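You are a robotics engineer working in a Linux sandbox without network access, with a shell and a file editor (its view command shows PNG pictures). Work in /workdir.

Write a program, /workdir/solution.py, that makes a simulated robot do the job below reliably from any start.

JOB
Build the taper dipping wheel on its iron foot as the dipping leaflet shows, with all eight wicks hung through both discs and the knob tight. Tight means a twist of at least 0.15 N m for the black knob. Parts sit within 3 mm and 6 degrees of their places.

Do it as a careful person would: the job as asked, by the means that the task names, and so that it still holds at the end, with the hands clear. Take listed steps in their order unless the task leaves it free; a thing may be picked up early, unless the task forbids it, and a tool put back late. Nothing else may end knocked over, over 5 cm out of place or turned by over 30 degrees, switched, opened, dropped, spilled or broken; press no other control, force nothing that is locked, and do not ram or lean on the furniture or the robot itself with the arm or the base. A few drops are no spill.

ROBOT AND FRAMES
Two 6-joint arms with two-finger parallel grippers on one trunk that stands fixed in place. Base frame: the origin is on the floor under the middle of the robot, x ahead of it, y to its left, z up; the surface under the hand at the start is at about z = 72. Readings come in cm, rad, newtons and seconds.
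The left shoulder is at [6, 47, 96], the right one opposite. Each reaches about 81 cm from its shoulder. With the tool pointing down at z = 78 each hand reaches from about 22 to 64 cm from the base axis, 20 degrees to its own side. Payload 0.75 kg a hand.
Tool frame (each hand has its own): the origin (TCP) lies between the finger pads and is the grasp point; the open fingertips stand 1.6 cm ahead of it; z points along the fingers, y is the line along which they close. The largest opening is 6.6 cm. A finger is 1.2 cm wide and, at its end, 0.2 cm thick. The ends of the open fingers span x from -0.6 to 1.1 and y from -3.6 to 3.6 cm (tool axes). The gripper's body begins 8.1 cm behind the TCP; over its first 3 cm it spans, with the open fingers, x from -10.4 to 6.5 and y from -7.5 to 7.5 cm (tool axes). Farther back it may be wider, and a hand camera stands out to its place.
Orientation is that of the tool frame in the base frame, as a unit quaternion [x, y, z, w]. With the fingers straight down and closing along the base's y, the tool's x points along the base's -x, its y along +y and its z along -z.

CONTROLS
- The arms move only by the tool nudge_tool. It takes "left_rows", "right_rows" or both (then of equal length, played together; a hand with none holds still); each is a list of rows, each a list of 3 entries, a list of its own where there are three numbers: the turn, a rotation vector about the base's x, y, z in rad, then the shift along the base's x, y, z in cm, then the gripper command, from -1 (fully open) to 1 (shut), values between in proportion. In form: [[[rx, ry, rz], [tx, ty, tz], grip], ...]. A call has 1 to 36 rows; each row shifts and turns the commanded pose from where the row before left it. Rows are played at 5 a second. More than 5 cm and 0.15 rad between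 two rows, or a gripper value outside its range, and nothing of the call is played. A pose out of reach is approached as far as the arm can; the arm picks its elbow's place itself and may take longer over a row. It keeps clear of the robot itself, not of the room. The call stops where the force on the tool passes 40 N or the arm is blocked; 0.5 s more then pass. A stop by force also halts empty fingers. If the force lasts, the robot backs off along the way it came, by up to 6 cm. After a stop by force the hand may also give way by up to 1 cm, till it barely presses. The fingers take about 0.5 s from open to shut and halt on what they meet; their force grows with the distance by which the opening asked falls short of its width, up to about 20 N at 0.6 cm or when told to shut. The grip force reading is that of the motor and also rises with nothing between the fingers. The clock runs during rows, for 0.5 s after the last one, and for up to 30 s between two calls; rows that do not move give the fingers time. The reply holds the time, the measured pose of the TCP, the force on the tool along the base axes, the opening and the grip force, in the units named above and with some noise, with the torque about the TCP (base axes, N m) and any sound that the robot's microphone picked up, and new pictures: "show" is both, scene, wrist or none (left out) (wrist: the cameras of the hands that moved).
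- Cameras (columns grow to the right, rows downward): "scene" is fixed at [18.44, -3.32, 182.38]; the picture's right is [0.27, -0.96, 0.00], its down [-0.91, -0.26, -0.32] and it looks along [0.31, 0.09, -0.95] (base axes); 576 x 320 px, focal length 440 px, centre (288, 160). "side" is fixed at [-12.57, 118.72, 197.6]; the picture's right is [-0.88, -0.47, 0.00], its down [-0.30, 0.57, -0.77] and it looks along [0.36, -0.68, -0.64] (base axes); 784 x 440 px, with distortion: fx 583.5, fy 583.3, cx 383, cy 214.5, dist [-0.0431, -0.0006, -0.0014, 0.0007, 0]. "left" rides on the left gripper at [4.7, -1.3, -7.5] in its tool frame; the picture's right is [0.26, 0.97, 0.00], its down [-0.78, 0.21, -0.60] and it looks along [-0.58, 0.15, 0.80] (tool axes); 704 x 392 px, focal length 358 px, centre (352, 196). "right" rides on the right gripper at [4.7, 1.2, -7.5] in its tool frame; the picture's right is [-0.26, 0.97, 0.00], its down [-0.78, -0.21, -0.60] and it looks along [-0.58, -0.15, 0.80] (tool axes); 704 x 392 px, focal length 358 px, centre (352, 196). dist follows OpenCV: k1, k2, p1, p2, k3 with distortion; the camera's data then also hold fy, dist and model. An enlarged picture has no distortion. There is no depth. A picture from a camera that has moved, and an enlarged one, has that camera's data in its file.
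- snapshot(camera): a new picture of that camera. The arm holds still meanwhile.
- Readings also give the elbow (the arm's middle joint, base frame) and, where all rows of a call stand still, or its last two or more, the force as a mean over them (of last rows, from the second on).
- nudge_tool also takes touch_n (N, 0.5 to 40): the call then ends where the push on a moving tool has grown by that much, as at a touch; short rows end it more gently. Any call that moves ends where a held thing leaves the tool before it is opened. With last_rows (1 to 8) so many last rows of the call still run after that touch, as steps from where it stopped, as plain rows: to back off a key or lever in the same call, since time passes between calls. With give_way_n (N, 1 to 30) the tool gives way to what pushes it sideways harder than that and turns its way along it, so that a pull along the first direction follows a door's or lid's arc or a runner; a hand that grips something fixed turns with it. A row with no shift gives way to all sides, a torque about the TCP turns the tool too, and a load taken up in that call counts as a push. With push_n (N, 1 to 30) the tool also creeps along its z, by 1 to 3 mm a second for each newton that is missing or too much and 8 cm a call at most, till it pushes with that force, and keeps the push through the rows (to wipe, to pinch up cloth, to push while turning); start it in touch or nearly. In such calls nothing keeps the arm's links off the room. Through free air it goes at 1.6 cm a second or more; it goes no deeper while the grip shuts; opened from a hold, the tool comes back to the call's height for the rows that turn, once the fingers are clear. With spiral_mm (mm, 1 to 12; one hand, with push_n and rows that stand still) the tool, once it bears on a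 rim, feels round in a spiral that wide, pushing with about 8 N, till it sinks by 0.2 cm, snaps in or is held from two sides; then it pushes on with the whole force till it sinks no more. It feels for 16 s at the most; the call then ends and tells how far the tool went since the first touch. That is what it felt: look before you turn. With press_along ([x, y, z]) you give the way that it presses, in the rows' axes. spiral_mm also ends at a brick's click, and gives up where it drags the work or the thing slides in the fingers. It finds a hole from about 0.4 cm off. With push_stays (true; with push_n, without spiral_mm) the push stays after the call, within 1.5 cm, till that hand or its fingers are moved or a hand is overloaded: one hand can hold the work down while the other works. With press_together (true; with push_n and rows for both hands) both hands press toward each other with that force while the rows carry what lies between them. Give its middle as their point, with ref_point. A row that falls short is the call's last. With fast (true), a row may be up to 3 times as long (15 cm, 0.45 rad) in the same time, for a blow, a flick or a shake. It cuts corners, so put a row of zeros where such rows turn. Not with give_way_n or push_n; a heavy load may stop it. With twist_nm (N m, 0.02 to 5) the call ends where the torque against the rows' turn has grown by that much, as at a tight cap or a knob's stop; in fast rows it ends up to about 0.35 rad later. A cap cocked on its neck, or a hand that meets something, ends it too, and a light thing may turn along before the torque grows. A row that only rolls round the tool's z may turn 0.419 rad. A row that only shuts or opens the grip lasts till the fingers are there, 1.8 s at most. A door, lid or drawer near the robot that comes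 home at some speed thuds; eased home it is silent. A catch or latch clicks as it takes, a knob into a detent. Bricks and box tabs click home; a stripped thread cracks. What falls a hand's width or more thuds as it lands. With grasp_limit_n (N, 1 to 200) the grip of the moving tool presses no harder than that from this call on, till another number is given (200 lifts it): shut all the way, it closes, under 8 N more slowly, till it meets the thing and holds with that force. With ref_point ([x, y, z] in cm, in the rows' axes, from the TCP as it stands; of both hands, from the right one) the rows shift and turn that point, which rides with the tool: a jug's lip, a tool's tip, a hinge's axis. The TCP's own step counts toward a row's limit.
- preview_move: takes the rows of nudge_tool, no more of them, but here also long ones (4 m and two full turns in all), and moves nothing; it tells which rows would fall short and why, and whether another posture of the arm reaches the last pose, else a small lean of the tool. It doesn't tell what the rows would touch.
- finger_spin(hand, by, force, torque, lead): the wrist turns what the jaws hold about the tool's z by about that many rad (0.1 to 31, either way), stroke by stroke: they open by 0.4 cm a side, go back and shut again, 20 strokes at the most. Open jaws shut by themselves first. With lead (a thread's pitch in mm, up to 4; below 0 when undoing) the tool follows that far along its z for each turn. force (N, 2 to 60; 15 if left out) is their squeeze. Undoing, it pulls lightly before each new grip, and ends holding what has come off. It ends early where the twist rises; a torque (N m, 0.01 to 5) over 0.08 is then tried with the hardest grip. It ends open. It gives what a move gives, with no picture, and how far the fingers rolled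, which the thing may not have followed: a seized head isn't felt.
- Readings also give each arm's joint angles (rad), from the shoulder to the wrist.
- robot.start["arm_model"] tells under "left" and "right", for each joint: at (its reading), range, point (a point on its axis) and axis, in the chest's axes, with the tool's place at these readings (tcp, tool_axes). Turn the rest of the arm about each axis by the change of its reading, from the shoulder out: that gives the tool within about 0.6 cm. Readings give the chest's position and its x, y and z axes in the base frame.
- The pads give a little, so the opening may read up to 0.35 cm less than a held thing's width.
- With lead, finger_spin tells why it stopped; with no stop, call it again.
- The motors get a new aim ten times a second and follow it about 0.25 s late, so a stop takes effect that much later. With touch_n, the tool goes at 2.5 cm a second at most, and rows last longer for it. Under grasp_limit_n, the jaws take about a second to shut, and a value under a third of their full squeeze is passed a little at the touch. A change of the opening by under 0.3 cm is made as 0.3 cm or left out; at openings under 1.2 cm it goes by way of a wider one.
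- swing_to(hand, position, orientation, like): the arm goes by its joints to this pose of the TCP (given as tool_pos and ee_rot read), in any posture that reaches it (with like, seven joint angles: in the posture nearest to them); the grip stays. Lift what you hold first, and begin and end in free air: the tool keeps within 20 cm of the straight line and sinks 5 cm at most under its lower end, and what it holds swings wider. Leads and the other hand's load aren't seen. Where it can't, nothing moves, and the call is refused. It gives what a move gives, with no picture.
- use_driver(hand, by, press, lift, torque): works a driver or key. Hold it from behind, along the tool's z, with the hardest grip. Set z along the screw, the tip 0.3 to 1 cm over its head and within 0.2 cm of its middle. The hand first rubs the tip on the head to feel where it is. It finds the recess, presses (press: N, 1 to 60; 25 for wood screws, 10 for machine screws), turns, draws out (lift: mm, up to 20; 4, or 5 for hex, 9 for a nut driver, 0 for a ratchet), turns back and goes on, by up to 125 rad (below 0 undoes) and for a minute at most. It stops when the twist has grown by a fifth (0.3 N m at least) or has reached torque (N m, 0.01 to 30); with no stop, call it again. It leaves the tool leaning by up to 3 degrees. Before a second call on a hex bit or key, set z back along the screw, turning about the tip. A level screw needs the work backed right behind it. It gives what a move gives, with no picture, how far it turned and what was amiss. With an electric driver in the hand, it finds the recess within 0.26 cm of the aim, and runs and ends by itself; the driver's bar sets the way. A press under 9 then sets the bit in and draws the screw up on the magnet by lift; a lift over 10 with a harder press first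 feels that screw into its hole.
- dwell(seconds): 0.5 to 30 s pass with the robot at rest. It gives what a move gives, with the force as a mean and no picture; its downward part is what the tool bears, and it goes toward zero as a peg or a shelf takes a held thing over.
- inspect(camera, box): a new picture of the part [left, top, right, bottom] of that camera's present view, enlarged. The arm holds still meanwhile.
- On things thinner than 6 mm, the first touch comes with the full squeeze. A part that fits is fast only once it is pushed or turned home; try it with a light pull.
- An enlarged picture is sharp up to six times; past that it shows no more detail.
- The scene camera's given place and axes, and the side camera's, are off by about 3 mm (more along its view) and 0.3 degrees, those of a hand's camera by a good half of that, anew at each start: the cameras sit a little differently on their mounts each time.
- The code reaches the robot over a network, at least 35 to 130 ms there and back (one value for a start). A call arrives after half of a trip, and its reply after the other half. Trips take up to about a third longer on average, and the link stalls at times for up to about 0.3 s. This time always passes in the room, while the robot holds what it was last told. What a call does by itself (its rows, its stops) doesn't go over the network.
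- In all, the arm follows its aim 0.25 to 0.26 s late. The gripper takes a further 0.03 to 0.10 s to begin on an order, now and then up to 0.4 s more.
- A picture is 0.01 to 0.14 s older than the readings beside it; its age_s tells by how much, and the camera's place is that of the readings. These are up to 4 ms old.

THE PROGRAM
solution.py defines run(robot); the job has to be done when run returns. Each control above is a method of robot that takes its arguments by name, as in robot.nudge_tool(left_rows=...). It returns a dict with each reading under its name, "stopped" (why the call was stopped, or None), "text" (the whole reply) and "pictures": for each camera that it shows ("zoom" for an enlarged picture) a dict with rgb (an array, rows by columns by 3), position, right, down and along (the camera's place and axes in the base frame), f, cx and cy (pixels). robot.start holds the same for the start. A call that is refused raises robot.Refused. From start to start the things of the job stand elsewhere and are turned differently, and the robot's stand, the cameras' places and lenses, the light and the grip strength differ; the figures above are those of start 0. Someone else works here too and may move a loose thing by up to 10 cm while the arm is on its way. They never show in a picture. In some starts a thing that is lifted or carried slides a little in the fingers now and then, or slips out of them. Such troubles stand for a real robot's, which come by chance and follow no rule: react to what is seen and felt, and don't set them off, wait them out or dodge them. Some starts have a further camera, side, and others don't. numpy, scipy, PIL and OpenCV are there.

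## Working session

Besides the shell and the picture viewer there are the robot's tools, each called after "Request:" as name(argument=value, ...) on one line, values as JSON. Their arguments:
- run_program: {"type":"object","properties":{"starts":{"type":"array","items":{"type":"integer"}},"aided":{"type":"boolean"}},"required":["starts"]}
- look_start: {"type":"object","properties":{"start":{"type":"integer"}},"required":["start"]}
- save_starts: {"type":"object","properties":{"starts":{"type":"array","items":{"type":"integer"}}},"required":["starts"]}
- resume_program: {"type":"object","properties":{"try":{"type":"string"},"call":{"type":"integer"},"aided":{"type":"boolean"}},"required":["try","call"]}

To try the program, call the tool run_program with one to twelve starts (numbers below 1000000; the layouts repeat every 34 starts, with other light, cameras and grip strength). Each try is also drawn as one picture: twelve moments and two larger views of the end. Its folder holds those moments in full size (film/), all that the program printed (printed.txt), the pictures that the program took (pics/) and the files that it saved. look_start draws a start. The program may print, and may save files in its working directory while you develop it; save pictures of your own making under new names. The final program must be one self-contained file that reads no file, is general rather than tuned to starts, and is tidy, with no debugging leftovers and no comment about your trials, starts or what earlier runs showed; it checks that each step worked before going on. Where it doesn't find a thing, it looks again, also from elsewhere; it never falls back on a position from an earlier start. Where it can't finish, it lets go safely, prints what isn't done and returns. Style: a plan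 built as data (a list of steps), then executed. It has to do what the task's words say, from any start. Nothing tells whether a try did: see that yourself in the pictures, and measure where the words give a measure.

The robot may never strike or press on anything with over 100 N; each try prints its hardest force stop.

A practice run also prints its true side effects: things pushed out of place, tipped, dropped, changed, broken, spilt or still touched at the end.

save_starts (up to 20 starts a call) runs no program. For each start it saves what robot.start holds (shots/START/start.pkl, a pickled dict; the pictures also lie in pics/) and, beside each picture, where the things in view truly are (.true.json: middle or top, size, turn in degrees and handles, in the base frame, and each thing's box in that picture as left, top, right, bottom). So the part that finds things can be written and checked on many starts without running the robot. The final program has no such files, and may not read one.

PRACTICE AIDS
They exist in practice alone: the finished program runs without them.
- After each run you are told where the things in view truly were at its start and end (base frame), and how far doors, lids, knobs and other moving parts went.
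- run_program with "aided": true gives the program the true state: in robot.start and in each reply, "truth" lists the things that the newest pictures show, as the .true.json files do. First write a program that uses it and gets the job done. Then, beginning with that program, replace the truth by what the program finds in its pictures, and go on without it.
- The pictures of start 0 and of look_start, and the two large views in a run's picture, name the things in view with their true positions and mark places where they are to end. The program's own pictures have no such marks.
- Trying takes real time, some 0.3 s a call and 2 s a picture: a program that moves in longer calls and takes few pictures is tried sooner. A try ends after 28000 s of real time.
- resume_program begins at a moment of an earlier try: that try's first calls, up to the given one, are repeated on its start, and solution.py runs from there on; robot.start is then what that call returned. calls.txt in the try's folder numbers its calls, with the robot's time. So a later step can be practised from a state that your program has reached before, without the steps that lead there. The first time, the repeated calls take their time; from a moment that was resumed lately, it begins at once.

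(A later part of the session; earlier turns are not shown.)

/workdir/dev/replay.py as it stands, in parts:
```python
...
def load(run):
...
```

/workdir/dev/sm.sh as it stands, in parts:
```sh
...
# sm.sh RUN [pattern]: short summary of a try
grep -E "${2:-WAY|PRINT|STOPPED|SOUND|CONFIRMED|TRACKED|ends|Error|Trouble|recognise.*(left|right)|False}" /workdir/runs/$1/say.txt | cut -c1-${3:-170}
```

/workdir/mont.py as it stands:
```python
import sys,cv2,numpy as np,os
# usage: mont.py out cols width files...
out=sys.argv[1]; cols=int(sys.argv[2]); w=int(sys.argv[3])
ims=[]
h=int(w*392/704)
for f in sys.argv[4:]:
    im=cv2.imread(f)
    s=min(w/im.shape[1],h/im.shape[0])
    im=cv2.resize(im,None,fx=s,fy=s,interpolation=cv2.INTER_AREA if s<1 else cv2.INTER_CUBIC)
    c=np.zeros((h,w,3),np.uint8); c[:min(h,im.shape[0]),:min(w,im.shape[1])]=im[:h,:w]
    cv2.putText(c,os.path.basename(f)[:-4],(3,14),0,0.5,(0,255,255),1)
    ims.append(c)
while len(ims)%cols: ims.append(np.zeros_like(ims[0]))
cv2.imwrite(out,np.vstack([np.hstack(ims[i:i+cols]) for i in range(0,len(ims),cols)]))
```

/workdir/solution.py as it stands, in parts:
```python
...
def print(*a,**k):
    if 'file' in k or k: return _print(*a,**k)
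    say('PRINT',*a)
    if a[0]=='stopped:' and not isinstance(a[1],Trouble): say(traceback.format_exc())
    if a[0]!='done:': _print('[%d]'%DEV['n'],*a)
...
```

Request:
run_program(starts=[2,11,13,16,19,34,41,46,37,47], aided=true)

```text
start 2: the program ran to its end; ended at 1375 s after 725 calls; force stops 0; side effects: none; picture: runs/021_start2/film.png
truly, at the start (base frame, cm): square post middle [40.3, 34.6, 79.9], turned -88.0 degrees; red guide disc middle [40.8, -19.6, 73.6], turned -97.0 degrees; blue wick disc middle [42.5, -39.1, 73.7], turned 89.0 degrees; wooden sleeve middle [39.5, -28.5, 74.9], turned -69.0 degrees; white keeper disc middle [63.5, -19.2, 73.3], turned -24.0 degrees; weighted wick middle [49.2, 37.4, 79.0], turned 2.0 degrees; weighted wick middle [49.4, 32.4, 79.0], turned 2.0 degrees; weighted wick middle [49.6, 27.4, 79.0], turned 2.0 degrees; weighted wick middle [49.8, 22.4, 79.0], turned 2.0 degrees; weighted wick middle [54.2, 37.6, 79.0], turned 2.0 degrees; weighted wick middle [54.4, 32.6, 79.0], turned 2.0 degrees; weighted wick middle [54.6, 27.6, 79.0], turned 2.0 degrees; weighted wick middle [54.8, 22.7, 79.0], turned 2.0 degrees; black knob middle [30.8, 22.8, 73.5], turned 161.0 degrees; wick rack board middle [46.5, 29.8, 77.4], turned -88.0 degrees; iron foot middle [47.0, 0.0, 73.7], turned -90.0 degrees
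truly, at the end (base frame, cm): square post middle [47.0, 0.0, 80.8], turned -89.0 degrees; red guide disc middle [47.0, 0.0, 77.5], turned 1.0 degrees; blue wick disc middle [47.0, 0.0, 84.2], turned 0.0 degrees; wooden sleeve middle [47.1, 0.0, 80.8], turned 0.0 degrees; white keeper disc middle [47.1, 0.0, 86.1], turned 0.0 degrees; weighted wick middle [42.6, 0.0, 79.9], turned -46.0 degrees; weighted wick middle [51.6, 0.0, 79.9], turned -149.0 degrees; weighted wick middle [47.0, 4.4, 79.9], turned 15.0 degrees; weighted wick middle [47.0, -4.4, 79.9], turned -72.0 degrees; weighted wick middle [43.8, -3.1, 79.9], turned -60.0 degrees; weighted wick middle [50.2, 3.2, 79.9], turned 1.0 degrees; weighted wick middle [43.9, 3.2, 79.9], turned 6.0 degrees; weighted wick middle [50.3, -3.0, 79.9], turned -46.0 degrees; black knob middle [47.0, 0.0, 88.5], turned 82.0 degrees; wick rack board middle [46.5, 29.8, 77.4], turned -88.0 degrees; disc board middle [46.7, -27.6, 72.3], turned -97.0 degrees
[37] post: the post has slipped out
[76] red disc: the red disc has slipped out
[122] sleeve: the sleeve has slipped out
[136] sleeve: the sleeve is not where it was
[175] blue disc: the blue disc has slipped out
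[239] wick: the wick has slipped out
[425] white keeper: the white keeper has slipped out
[461] knob: the knob has slipped out

start 11: the program ran to its end; ended at 1227 s after 657 calls; force stops 0; side effects: none; picture: runs/021_start11/film.png
truly, at the start (base frame, cm): square post middle [35.3, 39.0, 79.9], turned -88.0 degrees; red guide disc middle [39.3, -18.0, 73.6], turned 1.0 degrees; blue wick disc middle [31.3, -32.9, 73.7], turned 100.0 degrees; wooden sleeve middle [49.0, -32.9, 74.9], turned 66.0 degrees; white keeper disc middle [55.5, -19.0, 73.4], turned 120.0 degrees; weighted wick middle [44.2, 41.9, 79.0], turned 2.0 degrees; weighted wick middle [44.3, 36.9, 79.0], turned 2.0 degrees; weighted wick middle [44.5, 31.9, 79.0], turned 2.0 degrees; weighted wick middle [44.7, 26.9, 79.0], turned 2.0 degrees; weighted wick middle [49.2, 42.1, 79.0], turned 2.0 degrees; weighted wick middle [49.3, 37.1, 79.0], turned 2.0 degrees; weighted wick middle [49.5, 32.1, 79.0], turned 2.0 degrees; weighted wick middle [49.7, 27.1, 79.0], turned 2.0 degrees; black knob middle [39.7, 30.0, 74.1], turned 60.0 degrees; iron foot middle [42.0, 5.0, 73.7], turned -90.0 degrees; wick rack board middle [41.4, 34.3, 77.4], turned -88.0 degrees
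truly, at the end (base frame, cm): square post middle [42.0, 5.0, 80.8], turned -179.0 degrees; red guide disc middle [42.0, 5.0, 77.5], turned 91.0 degrees; blue wick disc middle [42.0, 5.0, 84.2], turned 0.0 degrees; wooden sleeve middle [42.1, 5.0, 80.8], turned -180.0 degrees; white keeper disc middle [42.0, 5.0, 86.1], turned -180.0 degrees; weighted wick middle [37.6, 5.0, 79.9], turned -46.0 degrees; weighted wick middle [46.5, 4.9, 79.9], turned -30.0 degrees; weighted wick middle [42.0, 9.5, 79.9], turned 0.0 degrees; weighted wick middle [42.0, 0.6, 79.9], turned -34.0 degrees; weighted wick middle [38.9, 1.9, 79.9], turned -31.0 degrees; weighted wick middle [45.2, 8.1, 79.9], turned -14.0 degrees; weighted wick middle [38.9, 8.2, 79.9], turned -16.0 degrees; weighted wick middle [45.2, 1.9, 79.9], turned -40.0 degrees; black knob middle [42.0, 5.0, 88.5], turned 43.0 degrees; wick rack board middle [41.4, 34.2, 77.4], turned -88.0 degrees; disc board middle [41.6, -23.5, 72.3], turned -83.0 degrees
[48] post: the post has slipped out
[159] wick: the wick has slipped out
[274] wick: the wick has slipped out

start 13: the program ran to its end; ended at 1249 s after 663 calls; force stops 0; side effects: none; picture: runs/021_start13/film.png
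truly, at the start (base frame, cm): square post middle [41.7, 35.8, 79.9], turned -92.0 degrees; red guide disc middle [40.6, -21.7, 73.6], turned -116.0 degrees; blue wick disc middle [39.6, -41.9, 73.5], turned -129.0 degrees; wooden sleeve middle [52.1, -35.8, 74.9], turned 91.0 degrees; white keeper disc middle [59.7, -21.0, 73.4], turned -76.0 degrees; weighted wick middle [50.8, 38.0, 79.0], turned -2.0 degrees; weighted wick middle [50.6, 33.0, 79.0], turned -2.0 degrees; weighted wick middle [50.5, 28.0, 79.0], turned -2.0 degrees; weighted wick middle [50.3, 23.0, 79.0], turned -2.0 degrees; weighted wick middle [55.8, 37.9, 79.0], turned -2.0 degrees; weighted wick middle [55.6, 32.9, 79.0], turned -2.0 degrees; weighted wick middle [55.5, 27.9, 79.0], turned -2.0 degrees; weighted wick middle [55.3, 22.9, 79.0], turned -2.0 degrees; black knob middle [31.5, 28.8, 73.5], turned 142.0 degrees; iron foot middle [47.0, 0.0, 73.7], turned -90.0 degrees; wick rack board middle [47.5, 30.6, 77.4], turned -92.0 degrees
truly, at the end (base frame, cm): square post middle [47.0, 0.0, 80.8], turned -89.0 degrees; red guide disc middle [46.9, 0.0, 77.5], turned -179.0 degrees; blue wick disc middle [47.0, 0.0, 84.2], turned 1.0 degrees; wooden sleeve middle [47.0, 0.0, 80.8], turned -179.0 degrees; white keeper disc middle [47.0, 0.0, 86.1], turned -90.0 degrees; weighted wick middle [46.8, 4.5, 79.9], turned -43.0 degrees; weighted wick middle [46.9, -4.4, 79.9], turned -106.0 degrees; weighted wick middle [51.3, 0.0, 79.9], turned -151.0 degrees; weighted wick middle [42.5, 0.0, 79.9], turned -16.0 degrees; weighted wick middle [43.7, 3.2, 79.9], turned -29.0 degrees; weighted wick middle [50.0, -3.2, 79.9], turned -64.0 degrees; weighted wick middle [49.9, 3.2, 79.9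], turned -69.0 degrees; weighted wick middle [43.9, -3.1, 79.9], turned -2.0 degrees; black knob middle [47.0, 0.0, 88.5], turned 66.0 degrees; wick rack board middle [47.5, 30.6, 77.4], turned -92.0 degrees; disc board middle [49.3, -26.3, 72.3], turned -93.0 degrees
[63] post: the post has slipped out
[102] red disc: the red disc has slipped out
[233] wick: the wick has slipped out

start 16: the program ran to its end; ended at 1273 s after 683 calls; force stops 0; side effects: none; picture: runs/021_start16/film.png
truly, at the start (base frame, cm): square post middle [45.6, 34.9, 79.9], turned -85.0 degrees; red guide disc middle [51.3, -17.8, 73.6], turned 92.0 degrees; blue wick disc middle [43.7, -39.2, 73.7], turned -91.0 degrees; wooden sleeve middle [57.1, -36.5, 74.9], turned -86.0 degrees; white keeper disc middle [67.2, -29.5, 73.3], turned 96.0 degrees; weighted wick middle [54.3, 38.2, 79.0], turned 5.0 degrees; weighted wick middle [54.7, 33.3, 79.0], turned 5.0 degrees; weighted wick middle [55.2, 28.3, 79.0], turned 5.0 degrees; weighted wick middle [55.7, 23.3, 79.0], turned 5.0 degrees; weighted wick middle [59.3, 38.7, 79.0], turned 5.0 degrees; weighted wick middle [59.7, 33.7, 79.0], turned 5.0 degrees; weighted wick middle [60.2, 28.7, 79.0], turned 5.0 degrees; weighted wick middle [60.7, 23.8, 79.0], turned 5.0 degrees; black knob middle [48.6, 29.2, 74.1], turned 63.0 degrees; wick rack board middle [52.0, 30.5, 77.4], turned -85.0 degrees; iron foot middle [52.0, 0.0, 73.7], turned -90.0 degrees
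truly, at the end (base frame, cm): square post middle [52.0, 0.1, 80.8], turned 91.0 degrees; red guide disc middle [52.0, 0.1, 77.5], turned -179.0 degrees; blue wick disc middle [52.0, 0.1, 84.2], turned -179.0 degrees; wooden sleeve middle [52.0, 0.1, 80.8], turned -89.0 degrees; white keeper disc middle [52.0, 0.1, 86.1], turned 91.0 degrees; weighted wick middle [47.5, 0.1, 79.9], turned -4.0 degrees; weighted wick middle [56.4, 0.2, 79.9], turned 31.0 degrees; weighted wick middle [52.0, 4.5, 79.9], turned 1.0 degrees; weighted wick middle [52.1, -4.3, 79.9], turned 90.0 degrees; weighted wick middle [48.9, -3.0, 79.9], turned -62.0 degrees; weighted wick middle [55.2, 3.3, 79.9], turned 2.0 degrees; weighted wick middle [48.9, 3.2, 79.9], turned -16.0 degrees; weighted wick middle [55.1, -3.1, 79.9], turned -44.0 degrees; black knob middle [52.0, 0.1, 88.5], turned 159.0 degrees; wick rack board middle [52.0, 30.5, 77.4], turned -85.0 degrees; disc board middle [51.3, -25.3, 72.3], turned -86.0 degrees
[56] post: the post has slipped out
[359] white keeper: the white keeper has slipped out
[396] knob: the knob has slipped out

start 19: the program ran to its end; ended at 1379 s after 697 calls; force stops 0; side effects: none; picture: runs/021_start19/film.png
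truly, at the start (base frame, cm): square post middle [29.8, 35.1, 79.9], turned -86.0 degrees; red guide disc middle [32.0, -27.7, 73.6], turned -93.0 degrees; blue wick disc middle [30.4, -41.7, 73.5], turned 87.0 degrees; wooden sleeve middle [43.8, -35.3, 74.9], turned 115.0 degrees; white keeper disc middle [53.5, -10.8, 73.2], turned -170.0 degrees; weighted wick middle [38.6, 38.3, 79.0], turned 4.0 degrees; weighted wick middle [39.0, 33.3, 79.0], turned 4.0 degrees; weighted wick middle [39.3, 28.3, 79.0], turned 4.0 degrees; weighted wick middle [39.7, 23.3, 79.0], turned 4.0 degrees; weighted wick middle [43.6, 38.7, 79.0], turned 4.0 degrees; weighted wick middle [43.9, 33.7, 79.0], turned 4.0 degrees; weighted wick middle [44.3, 28.7, 79.0], turned 4.0 degrees; weighted wick middle [44.7, 23.7, 79.0], turned 4.0 degrees; black knob middle [29.2, 20.8, 74.1], turned 0.0 degrees; iron foot middle [37.0, 0.0, 73.7], turned -90.0 degrees; sticky-footed wick middle [45.0, 55.1, 75.7], turned 0.0 degrees
truly, at the end (base frame, cm): square post middle [37.0, 0.0, 80.8], turned -178.0 degrees; red guide disc middle [37.0, 0.0, 77.5], turned 0.0 degrees; blue wick disc middle [37.0, 0.0, 84.2], turned -90.0 degrees; wooden sleeve middle [37.0, 0.0, 80.8], turned 179.0 degrees; white keeper disc middle [37.0, 0.0, 86.1], turned -178.0 degrees; weighted wick middle [32.6, 0.1, 79.9], turned -46.0 degrees; weighted wick middle [41.4, -0.1, 79.9], turned -90.0 degrees; weighted wick middle [36.9, 4.5, 79.9], turned -13.0 degrees; weighted wick middle [37.0, -4.5, 79.9], turned -59.0 degrees; weighted wick middle [33.9, -3.2, 79.9], turned -75.0 degrees; weighted wick middle [40.1, 3.1, 79.9], turned -45.0 degrees; weighted wick middle [33.9, 3.1, 79.9], turned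 -45.0 degrees; weighted wick middle [40.1, -3.2, 79.9], turned -44.0 degrees; black knob middle [37.0, 0.0, 88.5], turned -33.0 degrees; wick rack board middle [36.2, 30.6, 77.4], turned -86.0 degrees; disc board middle [36.6, -25.9, 72.3], turned -98.0 degrees
[37] post: the post has slipped out
[94] sleeve: the sleeve is not where it was
[174] blue disc: the blue disc has slipped out
[428] knob: the knob has slipped out

start 34: the program ran to its end; ended at 1243 s after 639 calls; force stops 0; side effects: none; picture: runs/021_start34/film.png
truly, at the start (base frame, cm): square post middle [41.0, 36.0, 79.9], turned -90.0 degrees; red guide disc middle [41.5, -18.3, 73.6], turned -83.0 degrees; blue wick disc middle [46.8, -34.1, 73.7], turned 151.0 degrees; wooden sleeve middle [61.6, -39.9, 73.4], turned -164.0 degrees; white keeper disc middle [57.8, -15.8, 73.4], turned -162.0 degrees; weighted wick middle [50.0, 38.5, 79.0], turned 0.0 degrees; weighted wick middle [50.0, 33.5, 79.0], turned 0.0 degrees; weighted wick middle [50.0, 28.5, 79.0], turned 0.0 degrees; weighted wick middle [50.0, 23.5, 79.0], turned 0.0 degrees; weighted wick middle [55.0, 38.5, 79.0], turned 0.0 degrees; weighted wick middle [55.0, 33.5, 79.0], turned 0.0 degrees; weighted wick middle [55.0, 28.5, 79.0], turned 0.0 degrees; weighted wick middle [55.0, 23.5, 79.0], turned 0.0 degrees; black knob middle [33.7, 27.2, 73.5], turned -94.0 degrees; wick rack board middle [47.0, 31.0, 77.4], turned -90.0 degrees; sticky-footed wick middle [55.0, 55.1, 75.7], turned 0.0 degrees
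truly, at the end (base frame, cm): square post middle [47.0, 0.0, 80.8], turned -89.0 degrees; red guide disc middle [47.0, 0.0, 77.5], turned 0.0 degrees; blue wick disc middle [47.0, 0.0, 84.2], turned -90.0 degrees; wooden sleeve middle [47.0, 0.0, 80.8], turned -89.0 degrees; white keeper disc middle [47.0, 0.0, 86.1], turned -179.0 degrees; weighted wick middle [47.0, 4.4, 79.9], turned -30.0 degrees; weighted wick middle [46.9, -4.5, 79.9], turned 104.0 degrees; weighted wick middle [51.3, -0.1, 79.9], turned 46.0 degrees; weighted wick middle [42.6, 0.1, 79.9], turned -23.0 degrees; weighted wick middle [44.0, 3.3, 79.9], turned -33.0 degrees; weighted wick middle [50.0, -3.3, 79.9], turned 13.0 degrees; weighted wick middle [50.1, 3.1, 79.9], turned 0.0 degrees; weighted wick middle [43.8, -3.0, 79.9], turned -40.0 degrees; black knob middle [47.0, 0.0, 88.5], turned 25.0 degrees; wick rack board middle [47.0, 31.1, 77.4], turned -90.0 degrees; disc board middle [49.1, -24.6, 72.3], turned -83.0 degrees
[84] sleeve: the sleeve is not where it was

start 41: the program ran to its end; ended at 1296 s after 704 calls; force stops 0; side effects: none; picture: runs/021_start41/film.png
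truly, at the start (base frame, cm): square post middle [49.9, 35.2, 79.9], turned -93.0 degrees; red guide disc middle [49.7, -15.3, 73.6], turned 101.0 degrees; blue wick disc middle [57.8, -41.6, 73.5], turned -24.0 degrees; wooden sleeve middle [59.4, -27.4, 74.9], turned 70.0 degrees; white keeper disc middle [72.6, -25.4, 73.2], turned -76.0 degrees; weighted wick middle [59.0, 37.2, 79.0], turned -3.0 degrees; weighted wick middle [58.7, 32.2, 79.0], turned -3.0 degrees; weighted wick middle [58.4, 27.2, 79.0], turned -3.0 degrees; weighted wick middle [58.1, 22.2, 79.0], turned -3.0 degrees; weighted wick middle [64.0, 36.9, 79.0], turned -3.0 degrees; weighted wick middle [63.7, 31.9, 79.0], turned -3.0 degrees; weighted wick middle [63.4, 26.9, 79.0], turned -3.0 degrees; weighted wick middle [63.1, 22.0, 79.0], turned -3.0 degrees; black knob middle [39.4, 26.4, 73.5], turned 93.0 degrees; iron foot middle [57.0, 0.0, 73.7], turned -90.0 degrees; wick rack board middle [55.6, 29.9, 77.4], turned -93.0 degrees
truly, at the end (base frame, cm): square post middle [57.0, 0.0, 80.8], turned -179.0 degrees; red guide disc middle [57.0, 0.0, 77.5], turned -178.0 degrees; blue wick disc middle [57.0, 0.0, 84.2], turned 91.0 degrees; wooden sleeve middle [57.0, 0.0, 80.8], turned 0.0 degrees; white keeper disc middle [57.0, 0.0, 86.1], turned -90.0 degrees; weighted wick middle [56.9, 4.5, 79.9], turned -85.0 degrees; weighted wick middle [57.1, -4.4, 79.9], turned -81.0 degrees; weighted wick middle [61.5, 0.1, 79.9], turned -152.0 degrees; weighted wick middle [52.5, 0.0, 79.9], turned 8.0 degrees; weighted wick middle [53.8, 3.2, 79.9], turned -87.0 degrees; weighted wick middle [60.2, -3.0, 79.9], turned 30.0 degrees; weighted wick middle [60.1, 3.2, 79.9], turned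 -1.0 degrees; weighted wick middle [53.9, -3.2, 79.9], turned 7.0 degrees; black knob middle [57.0, 0.0, 88.5], turned -166.0 degrees; wick rack board middle [55.5, 29.9, 77.4], turned -93.0 degrees; disc board middle [56.4, -24.7, 72.3], turned -86.0 degrees
[359] knob: the knob is not where it was

start 46: the program ran to its end; ended at 1153 s after 617 calls; force stops 0; side effects: none; picture: runs/021_start46/film.png
truly, at the start (base frame, cm): square post middle [36.0, 36.0, 79.9], turned -90.0 degrees; red guide disc middle [39.9, -17.8, 73.6], turned 33.0 degrees; blue wick disc middle [39.9, -42.2, 73.5], turned 163.0 degrees; wooden sleeve middle [41.0, -28.4, 74.9], turned 164.0 degrees; white keeper disc middle [65.5, -19.5, 72.9], turned 180.0 degrees; weighted wick middle [45.0, 38.5, 79.0], turned 0.0 degrees; weighted wick middle [45.0, 33.5, 79.0], turned 0.0 degrees; weighted wick middle [45.0, 28.5, 79.0], turned 0.0 degrees; weighted wick middle [45.0, 23.5, 79.0], turned 0.0 degrees; weighted wick middle [50.0, 38.5, 79.0], turned 0.0 degrees; weighted wick middle [50.0, 33.5, 79.0], turned 0.0 degrees; weighted wick middle [50.0, 28.5, 79.0], turned 0.0 degrees; weighted wick middle [50.0, 23.5, 79.0], turned 0.0 degrees; black knob middle [27.4, 22.1, 73.6], turned 92.0 degrees; wick rack board middle [42.0, 31.0, 77.4], turned -90.0 degrees; iron foot middle [42.0, 0.0, 73.7], turned -90.0 degrees
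truly, at the end (base frame, cm): square post middle [42.0, 0.0, 80.8], turned -89.0 degrees; red guide disc middle [42.0, 0.0, 77.5], turned 1.0 degrees; blue wick disc middle [42.0, 0.0, 84.2], turned -90.0 degrees; wooden sleeve middle [42.0, 0.0, 80.8], turned -90.0 degrees; white keeper disc middle [42.0, 0.0, 86.1], turned -180.0 degrees; weighted wick middle [42.0, 4.4, 79.9], turned 0.0 degrees; weighted wick middle [41.9, -4.4, 79.9], turned 14.0 degrees; weighted wick middle [46.3, 0.0, 79.9], turned -16.0 degrees; weighted wick middle [37.4, 0.0, 79.9], turned -13.0 degrees; weighted wick middle [38.8, 3.2, 79.9], turned -30.0 degrees; weighted wick middle [45.1, -3.2, 79.9], turned 14.0 degrees; weighted wick middle [45.1, 3.1, 79.9], turned -15.0 degrees; weighted wick middle [38.7, -3.2, 79.9], turned -30.0 degrees; black knob middle [42.0, 0.0, 88.5], turned 103.0 degrees; wick rack board middle [41.9, 31.0, 77.4], turned -90.0 degrees; disc board middle [37.7, -25.1, 72.3], turned -88.0 degrees
[336] white keeper: the white keeper is not where it was

start 37: the program ran to its end; ended at 1198 s after 654 calls; force stops 0; side effects: none; picture: runs/021_start37/film.png
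truly, at the start (base frame, cm): square post middle [44.5, 34.1, 79.9], turned -86.0 degrees; red guide disc middle [42.9, -15.8, 73.6], turned -113.0 degrees; blue wick disc middle [50.3, -31.5, 73.7], turned 89.0 degrees; wooden sleeve middle [60.6, -37.8, 74.9], turned -102.0 degrees; white keeper disc middle [63.2, -15.5, 73.4], turned 164.0 degrees; weighted wick middle [53.3, 37.3, 79.0], turned 4.0 degrees; weighted wick middle [53.6, 32.3, 79.0], turned 4.0 degrees; weighted wick middle [54.0, 27.3, 79.0], turned 4.0 degrees; weighted wick middle [54.4, 22.3, 79.0], turned 4.0 degrees; weighted wick middle [58.2, 37.6, 79.0], turned 4.0 degrees; weighted wick middle [58.6, 32.6, 79.0], turned 4.0 degrees; weighted wick middle [59.0, 27.7, 79.0], turned 4.0 degrees; weighted wick middle [59.3, 22.7, 79.0], turned 4.0 degrees; black knob middle [50.9, 42.9, 73.5], turned 43.0 degrees; iron foot middle [52.0, 0.0, 73.7], turned -90.0 degrees; wick rack board middle [50.8, 29.6, 77.4], turned -86.0 degrees
truly, at the end (base frame, cm): square post middle [52.0, 0.0, 80.8], turned 91.0 degrees; red guide disc middle [52.0, 0.0, 77.5], turned 1.0 degrees; blue wick disc middle [52.0, 0.0, 84.2], turned 1.0 degrees; wooden sleeve middle [52.0, 0.0, 80.8], turned 0.0 degrees; white keeper disc middle [52.0, 0.0, 86.1], turned -179.0 degrees; weighted wick middle [47.6, 0.0, 79.9], turned -2.0 degrees; weighted wick middle [56.4, 0.1, 79.9], turned 33.0 degrees; weighted wick middle [52.0, 4.5, 79.9], turned 2.0 degrees; weighted wick middle [52.1, -4.4, 79.9], turned -61.0 degrees; weighted wick middle [48.9, -3.1, 79.9], turned -4.0 degrees; weighted wick middle [55.0, 3.2, 79.9], turned 6.0 degrees; weighted wick middle [48.9, 3.2, 79.9], turned -14.0 degrees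; weighted wick middle [55.1, -3.0, 79.9], turned 20.0 degrees; black knob middle [52.0, 0.0, 88.5], turned 28.0 degrees; wick rack board middle [50.8, 29.6, 77.4], turned -86.0 degrees; disc board middle [52.0, -25.0, 72.3], turned -90.0 degrees

start 47: the program ran to its end; ended at 1184 s after 623 calls; force stops 0; side effects: none; picture: runs/021_start47/film.png
truly, at the start (base frame, cm): square post middle [41.7, 35.8, 79.9], turned -92.0 degrees; red guide disc middle [40.6, -21.7, 73.6], turned -116.0 degrees; blue wick disc middle [39.6, -41.9, 73.5], turned -129.0 degrees; wooden sleeve middle [52.1, -35.8, 74.9], turned 91.0 degrees; white keeper disc middle [59.7, -21.0, 73.4], turned -76.0 degrees; weighted wick middle [50.8, 38.0, 79.0], turned -2.0 degrees; weighted wick middle [50.6, 33.0, 79.0], turned -2.0 degrees; weighted wick middle [50.5, 28.0, 79.0], turned -2.0 degrees; weighted wick middle [50.3, 23.0, 79.0], turned -2.0 degrees; weighted wick middle [55.8, 37.9, 79.0], turned -2.0 degrees; weighted wick middle [55.6, 32.9, 79.0], turned -2.0 degrees; weighted wick middle [55.5, 27.9, 79.0], turned -2.0 degrees; weighted wick middle [55.3, 22.9, 79.0], turned -2.0 degrees; black knob middle [31.5, 28.8, 73.5], turned 142.0 degrees; iron foot middle [47.0, 0.0, 73.7], turned -90.0 degrees; wick rack board middle [47.5, 30.6, 77.4], turned -92.0 degrees
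truly, at the end (base frame, cm): square post middle [47.0, 0.0, 80.8], turned -89.0 degrees; red guide disc middle [47.0, 0.0, 77.5], turned 180.0 degrees; blue wick disc middle [47.0, 0.0, 84.2], turned 0.0 degrees; wooden sleeve middle [47.0, 0.0, 80.8], turned 179.0 degrees; white keeper disc middle [47.0, 0.0, 86.1], turned -90.0 degrees; weighted wick middle [46.9, 4.6, 79.9], turned -43.0 degrees; weighted wick middle [46.9, -4.4, 79.9], turned -106.0 degrees; weighted wick middle [51.4, -0.1, 79.9], turned -149.0 degrees; weighted wick middle [42.6, 0.1, 79.9], turned -17.0 degrees; weighted wick middle [43.8, 3.3, 79.9], turned -28.0 degrees; weighted wick middle [50.1, -3.3, 79.9], turned -78.0 degrees; weighted wick middle [50.1, 3.1, 79.9], turned -45.0 degrees; weighted wick middle [43.8, -3.0, 79.9], turned -1.0 degrees; black knob middle [47.0, 0.0, 88.5], turned 89.0 degrees; wick rack board middle [47.5, 30.6, 77.4], turned -91.0 degrees; disc board middle [49.3, -26.3, 72.3], turned -93.0 degrees
```

```bash
cd /workdir; cp solution.py bak/sol_021.py; grep -H -E "\] (gone|lodged)" runs/021_*/say.txt | cut -c10-190 | sed 's#/say.txt##'; python3 - <<'EOF'
import pickle,glob,numpy as np
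for p in sorted(glob.glob('/workdir/runs/021_*/log.pkl')):
    log=pickle.load(open(p,'rb')); last={}; out=[]
    for i,(n,kw,r) in enumerate(log['calls'],1):
        shut=any(r.get(s+'_grasp_force',0)>3 for s in('left','right'))
        for t in r.get('truth') or []:
            if t['name'] in('wooden sleeve','black knob','white keeper disc','red guide disc','blue wick disc','iron foot','wick rack board'):
                c=np.array(t['centre']); o=last.get(t['name'])
                if o is not None and np.linalg.norm(c-o[0])>1.5 and c[2]<75.5 and o[0][2]<75.5 and abs(c[2]-o[0][2])<.7: out.append('%s@%d-%d %.1f'%(t['name'][:8],o[1],i,np.linalg.norm(c-o[0])))
                last[t['name']]=(c,i)
    print(p.split('/')[3],out)
EOF
```

```text
start11:[56 78s] lodged post True seated ['0.74 0.63 0.60 0.71 0.59 0.95 0.87 0.82 0.82/7', '0.75/5', '0.78/1', '0.78/1', '0.78/3', '0.78/9', '0.53/1'] err [-0.01 -0.03 -0.0
start11:[65 91s] gone False ['0.87/1']
start11:[168 311s] lodged wick True seated ['0.81 0.68 0.72 0.88 0.90/9', '0.74/2', '0.73/0', '0.67/2', '0.71/0', '0.68/1', '0.66/3', '0.60/6', '0.28/0', '0.20/3', '0.17/1',
start11:[282 546s] lodged wick True seated ['0.82 0.88/3', '0.94/0', '0.97/1', '0.96/2', '0.79/5', '0.66/9', '0.24/2', '0.23/2', '0.26/2', '0.26/6', '0.21/7', '0.12/7', '0.1
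start13:[71 106s] lodged post True seated ['0.84 0.77 0.68 0.79 0.14 0.93 0.91 0.93 0.55/11', '0.84 0.77 0.68 0.79 0.93 0.91 0.93 0.55/11', '0.78/5', '0.79/1', '0.79/1', '0.
start13:[78 119s] gone False ['0.84/0']
start13:[241 462s] lodged wick True seated ['0.81 0.71 0.82 0.92 0.92/5', '0.80/0', '0.78/0', '0.77/2', '0.64/0', '0.61/1', '0.61/3', '0.51/7', '0.32/4', '0.34/8', '0.31/6',
start16:[64 102s] lodged post True seated ['0.80 0.81 0.70 0.51 0.69 0.94 0.92 0.20/10', '0.80 0.81 0.70 0.51 0.69 0.94 0.92/10', '0.72/2', '0.72/1', '0.70/2', '0.70/4', '0.
start16:[72 115s] gone False ['0.70/8']
start19:[45 66s] lodged post True seated ['0.72 0.66 0.72 0.54 0.19 0.67 0.83 0.85 0.58/15', '0.72 0.66 0.72 0.54 0.67 0.83 0.85 0.58/14', '0.75/6', '0.77/1', '0.77/1', '0.7
start19:[52 77s] gone False ['0.77/2']
start2:[45 65s] lodged post True seated ['0.80 0.83 0.76 0.69 0.38 0.77 0.89 0.18/6', '0.80 0.83 0.76 0.69 0.38 0.77 0.87/6', '0.80 0.83 0.76 0.69 0.77 0.87/5', '0.72/3', '0
start2:[52 78s] gone False ['0.76/0']
start2:[247 471s] lodged wick True seated ['0.80 0.84 0.81 0.71 0.84/4', '0.79/0', '0.76/1', '0.79/1', '0.67/0', '0.67/1', '0.57/4', '0.56/7', '0.28/1', '0.25/0', '0.20/1', 
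start34:[38 51s] gone False ['0.75/1']
start37:[75 101s] gone False ['0.70/0']
start41:[37 46s] gone False ['0.73/6']
start46:[59 83s] gone False ['0.93/2']
start47:[37 52s] gone False ['0.87/1']
021_start11 []
021_start13 []
021_start16 ['black kn@395-396 3.3']
021_start19 []
021_start2 ['wooden s@134-135 6.8']
021_start34 ['wooden s@82-83 6.9']
021_start37 []
021_start41 ['black kn@357-358 10.0']
021_start46 ['white ke@334-335 8.5']
021_start47 []
```

View /workdir/runs/021_start41/film.png

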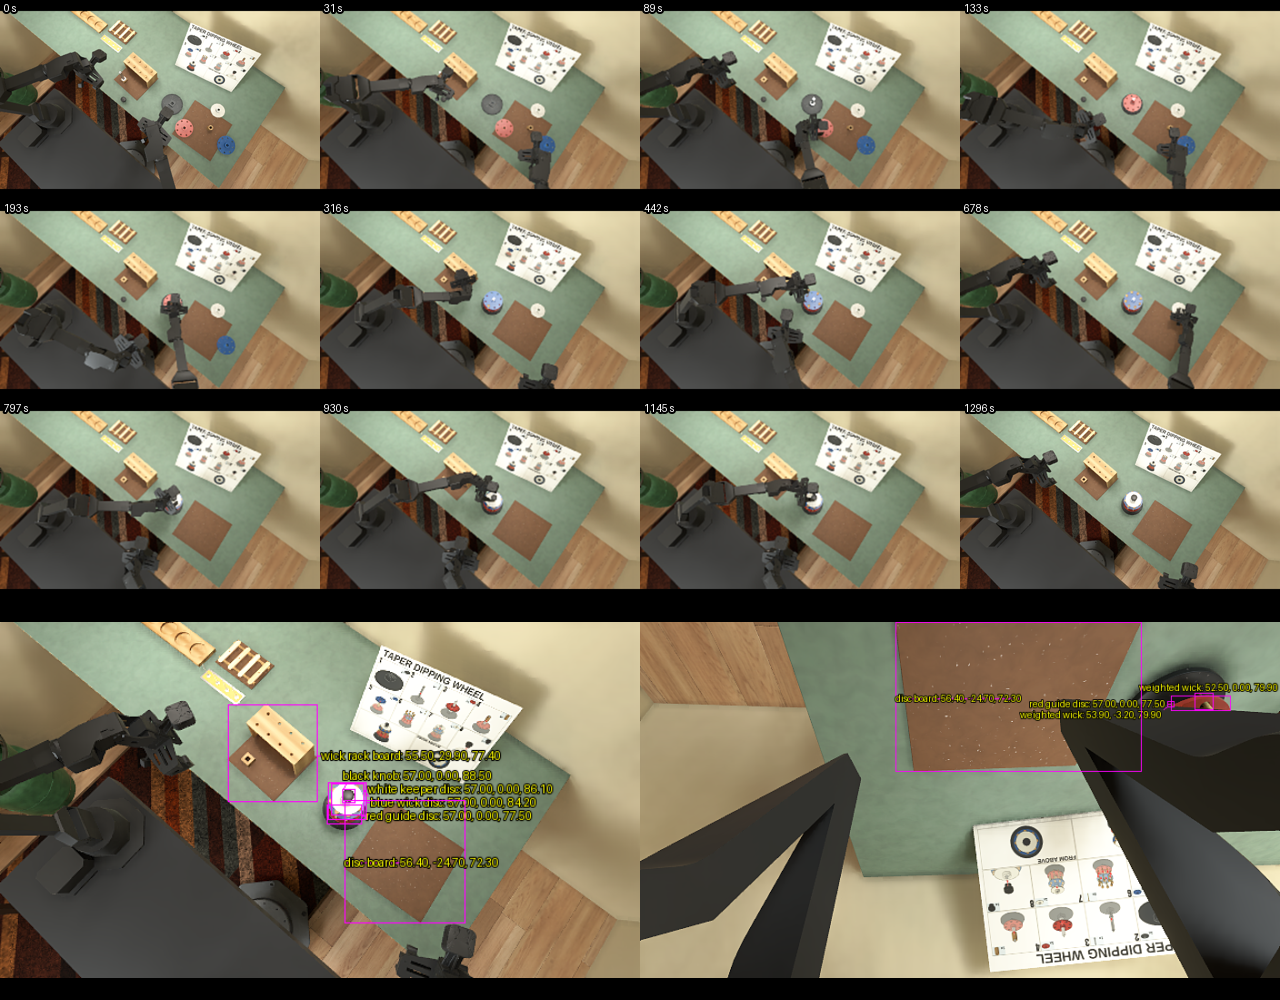

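```bash
cd /workdir && sed -n '/done: slide the red/,/took sleeve/p' runs/021_start19/say.txt | grep -E "^\[|sleeve" | cut -c1-150 | head -30; sed -n '/done: slide the red/,/took sleeve/p' runs/020_start51/say.txt | grep -E "^\[|sleeve" | cut -c1-150 | head -8; python3 mont.py /tmp/m.png 2 700 runs/021_start19/v0094*.jpg runs/020_start51/v0094*.jpg
```

```text
[90 168s] PRINT done: slide the red disc onto the post
[94 177s] ends ['0.28/3', '0.15/1', '0.17/1', '0.17/3', '0.14/3', '0.14/1', '0.13/10', '0.12/11', '0.13/15', '0.14/15', '0.11/12', '0.14/15'] err [-6.
[94 177s] PRINT sleeve: the sleeve is not where it was
[99 191s] study left reach 0.42 0.1s
[101 194s] study left reach 0.88 0.3s
[103 197s] study left reach 0.88 0.4s
[105 200s] study left reach 0.86 0.3s
[107 203s] study left reach 0.68 0.3s
[108 203s] recognise left sleeve [28.23 -7.99] 0.0 ['0.61/1', '0.12/1', '0.62/0', '0.13/4'] 
[110 206s] study left reach 0.62 0.1s
[112 209s] study left reach 0.68 0.2s
[114 212s] study left reach 0.62 0.1s
[116 216s] study left reach 0.60 0.4s
[119 223s] study right reach 0.84 0.3s
[120 223s] recognise right sleeve [37.7 18.2] 0.0 ['0.29/0', '0.17/1', '0.26/0', '0.12/2'] 
[121 223s] recognise right sleeve [28.75 17.68] 0.0 ['0.36/7', '0.33/10', '0.31/17', '0.29/6'] 
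[124 231s] study left reach 0.57 0.2s
[127 238s] study right reach 0.79 0.3s
[128 238s] recognise right sleeve [44.54 19.14] 0.0 ['0.28/0', '0.35/1', '0.16/2', '0.11/0'] 
[130 242s] study left reach 0.54 0.1s
[133 248s] study right reach 0.79 0.1s
[135 251s] study right reach 1.01 0.1s
[137 254s] study right reach 0.95 0.1s
[138 254s] recognise right sleeve [ 44.56 -34.87] 0.7956585589945524 ['0.80/1', '0.80/2', '0.80/3', '0.80/5'] err [ 0.2   0.33 -0.02] yaw -0.2 tilt 0.
[140 257s] study right reach 0.87 0.1s
      sleeve       ok  share 0.88 n 246 moved [-0.03  0.02 -0.01] 0.1deg  err [ 0.17  0.35 -0.03] yaw -0.3 tilt 0.2/0
[142 259s] ends ['0.79/0', '0.79/12', '0.79/12', '0.51/4', '0.56/3', '0.54/2'] err [ 0.15  0.35 -0.02] yaw -0.3 tilt 0.1/0
[142 259s] WAY sleeve right lean 10 drop 0.0
[144 262s] study right reach 0.78 0.0s
      sleeve       ok  share 0.90 n 243 moved [-0.01  0.04  0.03] 0.1deg  err [0.14 0.39 0.01] yaw -0.3 tilt 0.0/0
[90 151s] PRINT done: slide the red disc onto the post
[92 155s] ends ['0.75/0', '0.75/12', '0.74/11', '0.53/4', '0.53/2', '0.53/15'] err [ 0.54  0.08 -0.03] yaw 0.2 tilt 0.3/0
[92 155s] WAY sleeve right lean 28 drop 0.0
[94 160s] study right reach 0.77 0.1s
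      sleeve       NO  share 0.07 n 231 moved [0. 0. 0.] 0.0deg  err [ 5.34 -3.52 -0.03] yaw 1.2 tilt 0.3/0
[94 160s] PRINT sleeve: the sleeve is not where it was
[98 165s] study left reach 0.43 0.1s
[100 170s] study right reach 1.02 0.2s[ WARN:0@0.014] global loadsave.cpp:275 findDecoder imread_('runs/021_start19/v0094*.jpg'): can't open/read file: check file path/integrity
Traceback (most recent call last):
  File "/workdir/mont.py", line 8, in <module>
    s=min(w/im.shape[1],h/im.shape[0])
            ^^^^^^^^
AttributeError: 'NoneType' object has no attribute 'shape'
```

View /tmp/m.png

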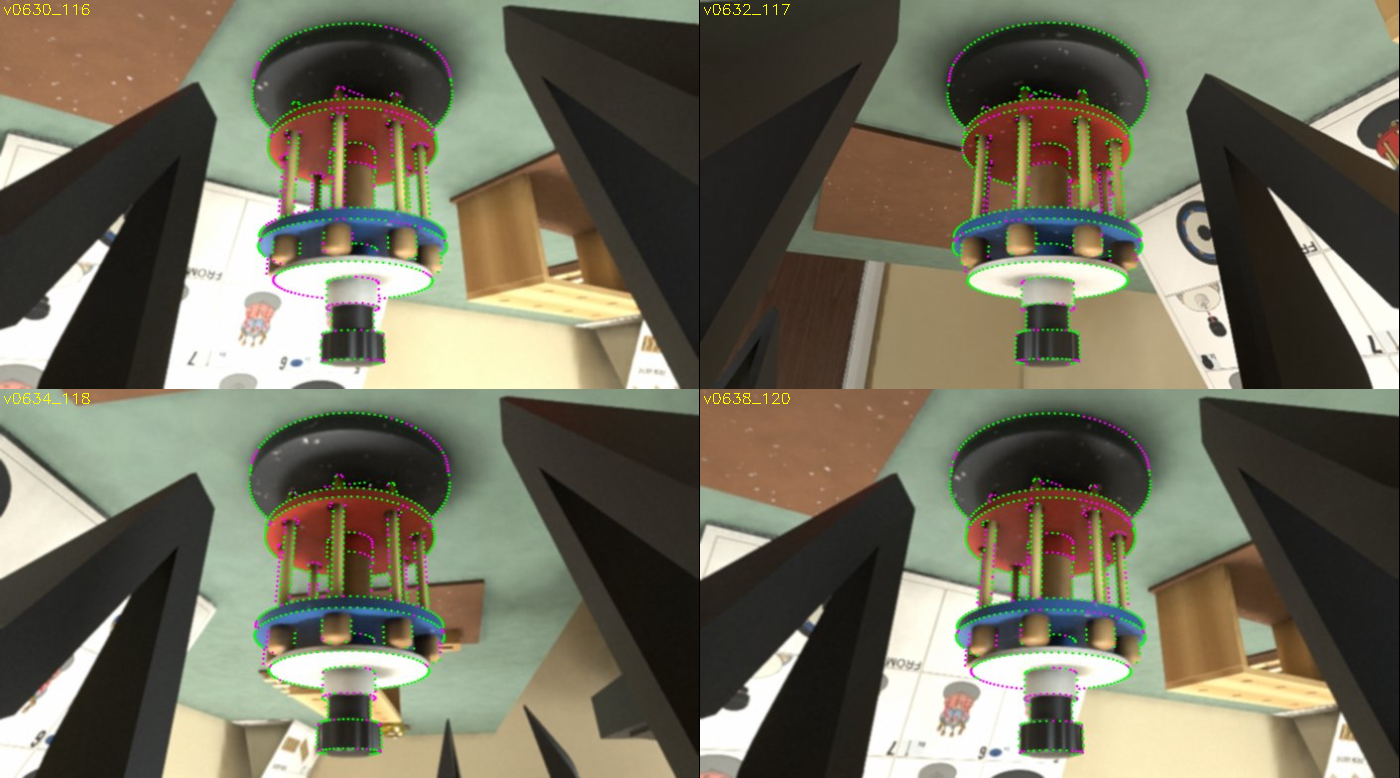

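```bash
cd /workdir && sed -n '1,/done: find the/p' runs/021_start19/say.txt | grep -E "sleeve" | cut -c1-170; sed -n '1,/done: find the/p' runs/021_start19/say.txt | grep -B1 -E "^ +sleeve" | grep "^\[" ; ls runs/021_start19 | grep -E "^v00(0|1|2)" | tr '\n' ' '
```

```text
[10 7s] recognise scene sleeve [37.75 41.81] 0.9475039335900423 ['0.95/0', '0.73/0', '0.73/0', '0.74/0'] err [-6.61 75.01 -1.2 ] yaw -20.2 tilt 89.9/0
      sleeve       ok  share 0.66 n 302 moved [-0.29 -0.06 -0.32] 5.0deg  err [-6.88 74.99 -1.4 ] yaw -24.3 tilt 87.1/0
[28 37s] study left reach 1.58 0.0s
v0004_001.jpg v0005_002.jpg v0006_003.jpg v0007_004.jpg v0008_005.jpg v0009_006.jpg v0010_007.jpg v0011_008.jpg v0013_009.jpg v0014_010.jpg v0017_011.jpg v0018_012.jpg v0020_013.jpg v0022_014.jpg v0024_015.jpg v0026_016.jpg v0028_017.jpg 
```

```bash
cd /workdir && python3 mont.py /tmp/m.png 2 700 runs/021_start19/v0010_007.jpg runs/021_start19/v0028_017.jpg runs/021_start19/pics/004_scene.png runs/021_start19/v0006_003.jpg; sed -n '1,/done: find the/p' runs/021_start19/say.txt | grep -E "recognise" | cut -c1-170
```

```text
[4 7s] recognise scene leaflet [72.12  1.07] 0.8274215813928902 ['0.83/1', '0.55/0', '0.52/1', '0.53/1'] 
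[5 7s] recognise scene foot [37.9   1.52] 0.8834808344887777 ['0.88/3', '0.88/4', '0.88/4', '0.88/5'] 
[6 7s] recognise scene rack [43.2  32.23] 0.7363194201488021 ['0.53/37', '0.74/1', '0.30/0', '0.71/1'] err [-0.09  0.29  0.01] yaw 0.5 tilt 0.0/0
[7 7s] recognise scene red disc [ 32.29 -26.59] 0.9240625154157289 ['0.92/0', '0.85/0', '0.92/0', '0.67/0'] err [ 0.09  0.36 -0.2 ] yaw 0.5 tilt 0.1/0
[8 7s] recognise scene blue disc [ 31.14 -40.17] 0.9015959770611617 ['0.90/2', '0.40/4', '0.40/3', '0.40/4'] err [ 0.12  0.29 -0.18] yaw -0.4 tilt 4.4/4
[9 7s] recognise scene white keeper [53.95 -9.68] 0.9135900136639079 ['0.91/2', '0.91/2', '0.91/2', '0.91/3'] err [0.11 0.5  0.02] yaw 0.8 tilt 4.4/4
[10 7s] recognise scene sleeve [37.75 41.81] 0.9475039335900423 ['0.95/0', '0.73/0', '0.73/0', '0.74/0'] err [-6.61 75.01 -1.2 ] yaw -20.2 tilt 89.9/0
[11 7s] recognise scene knob [29.13 21.59] 0.7098893422384402 ['0.71/1', '0.39/1', '0.36/2', '0.42/1'] err [-0.13  0.23 -0.3 ] yaw -3.7 tilt 2.5/0
```

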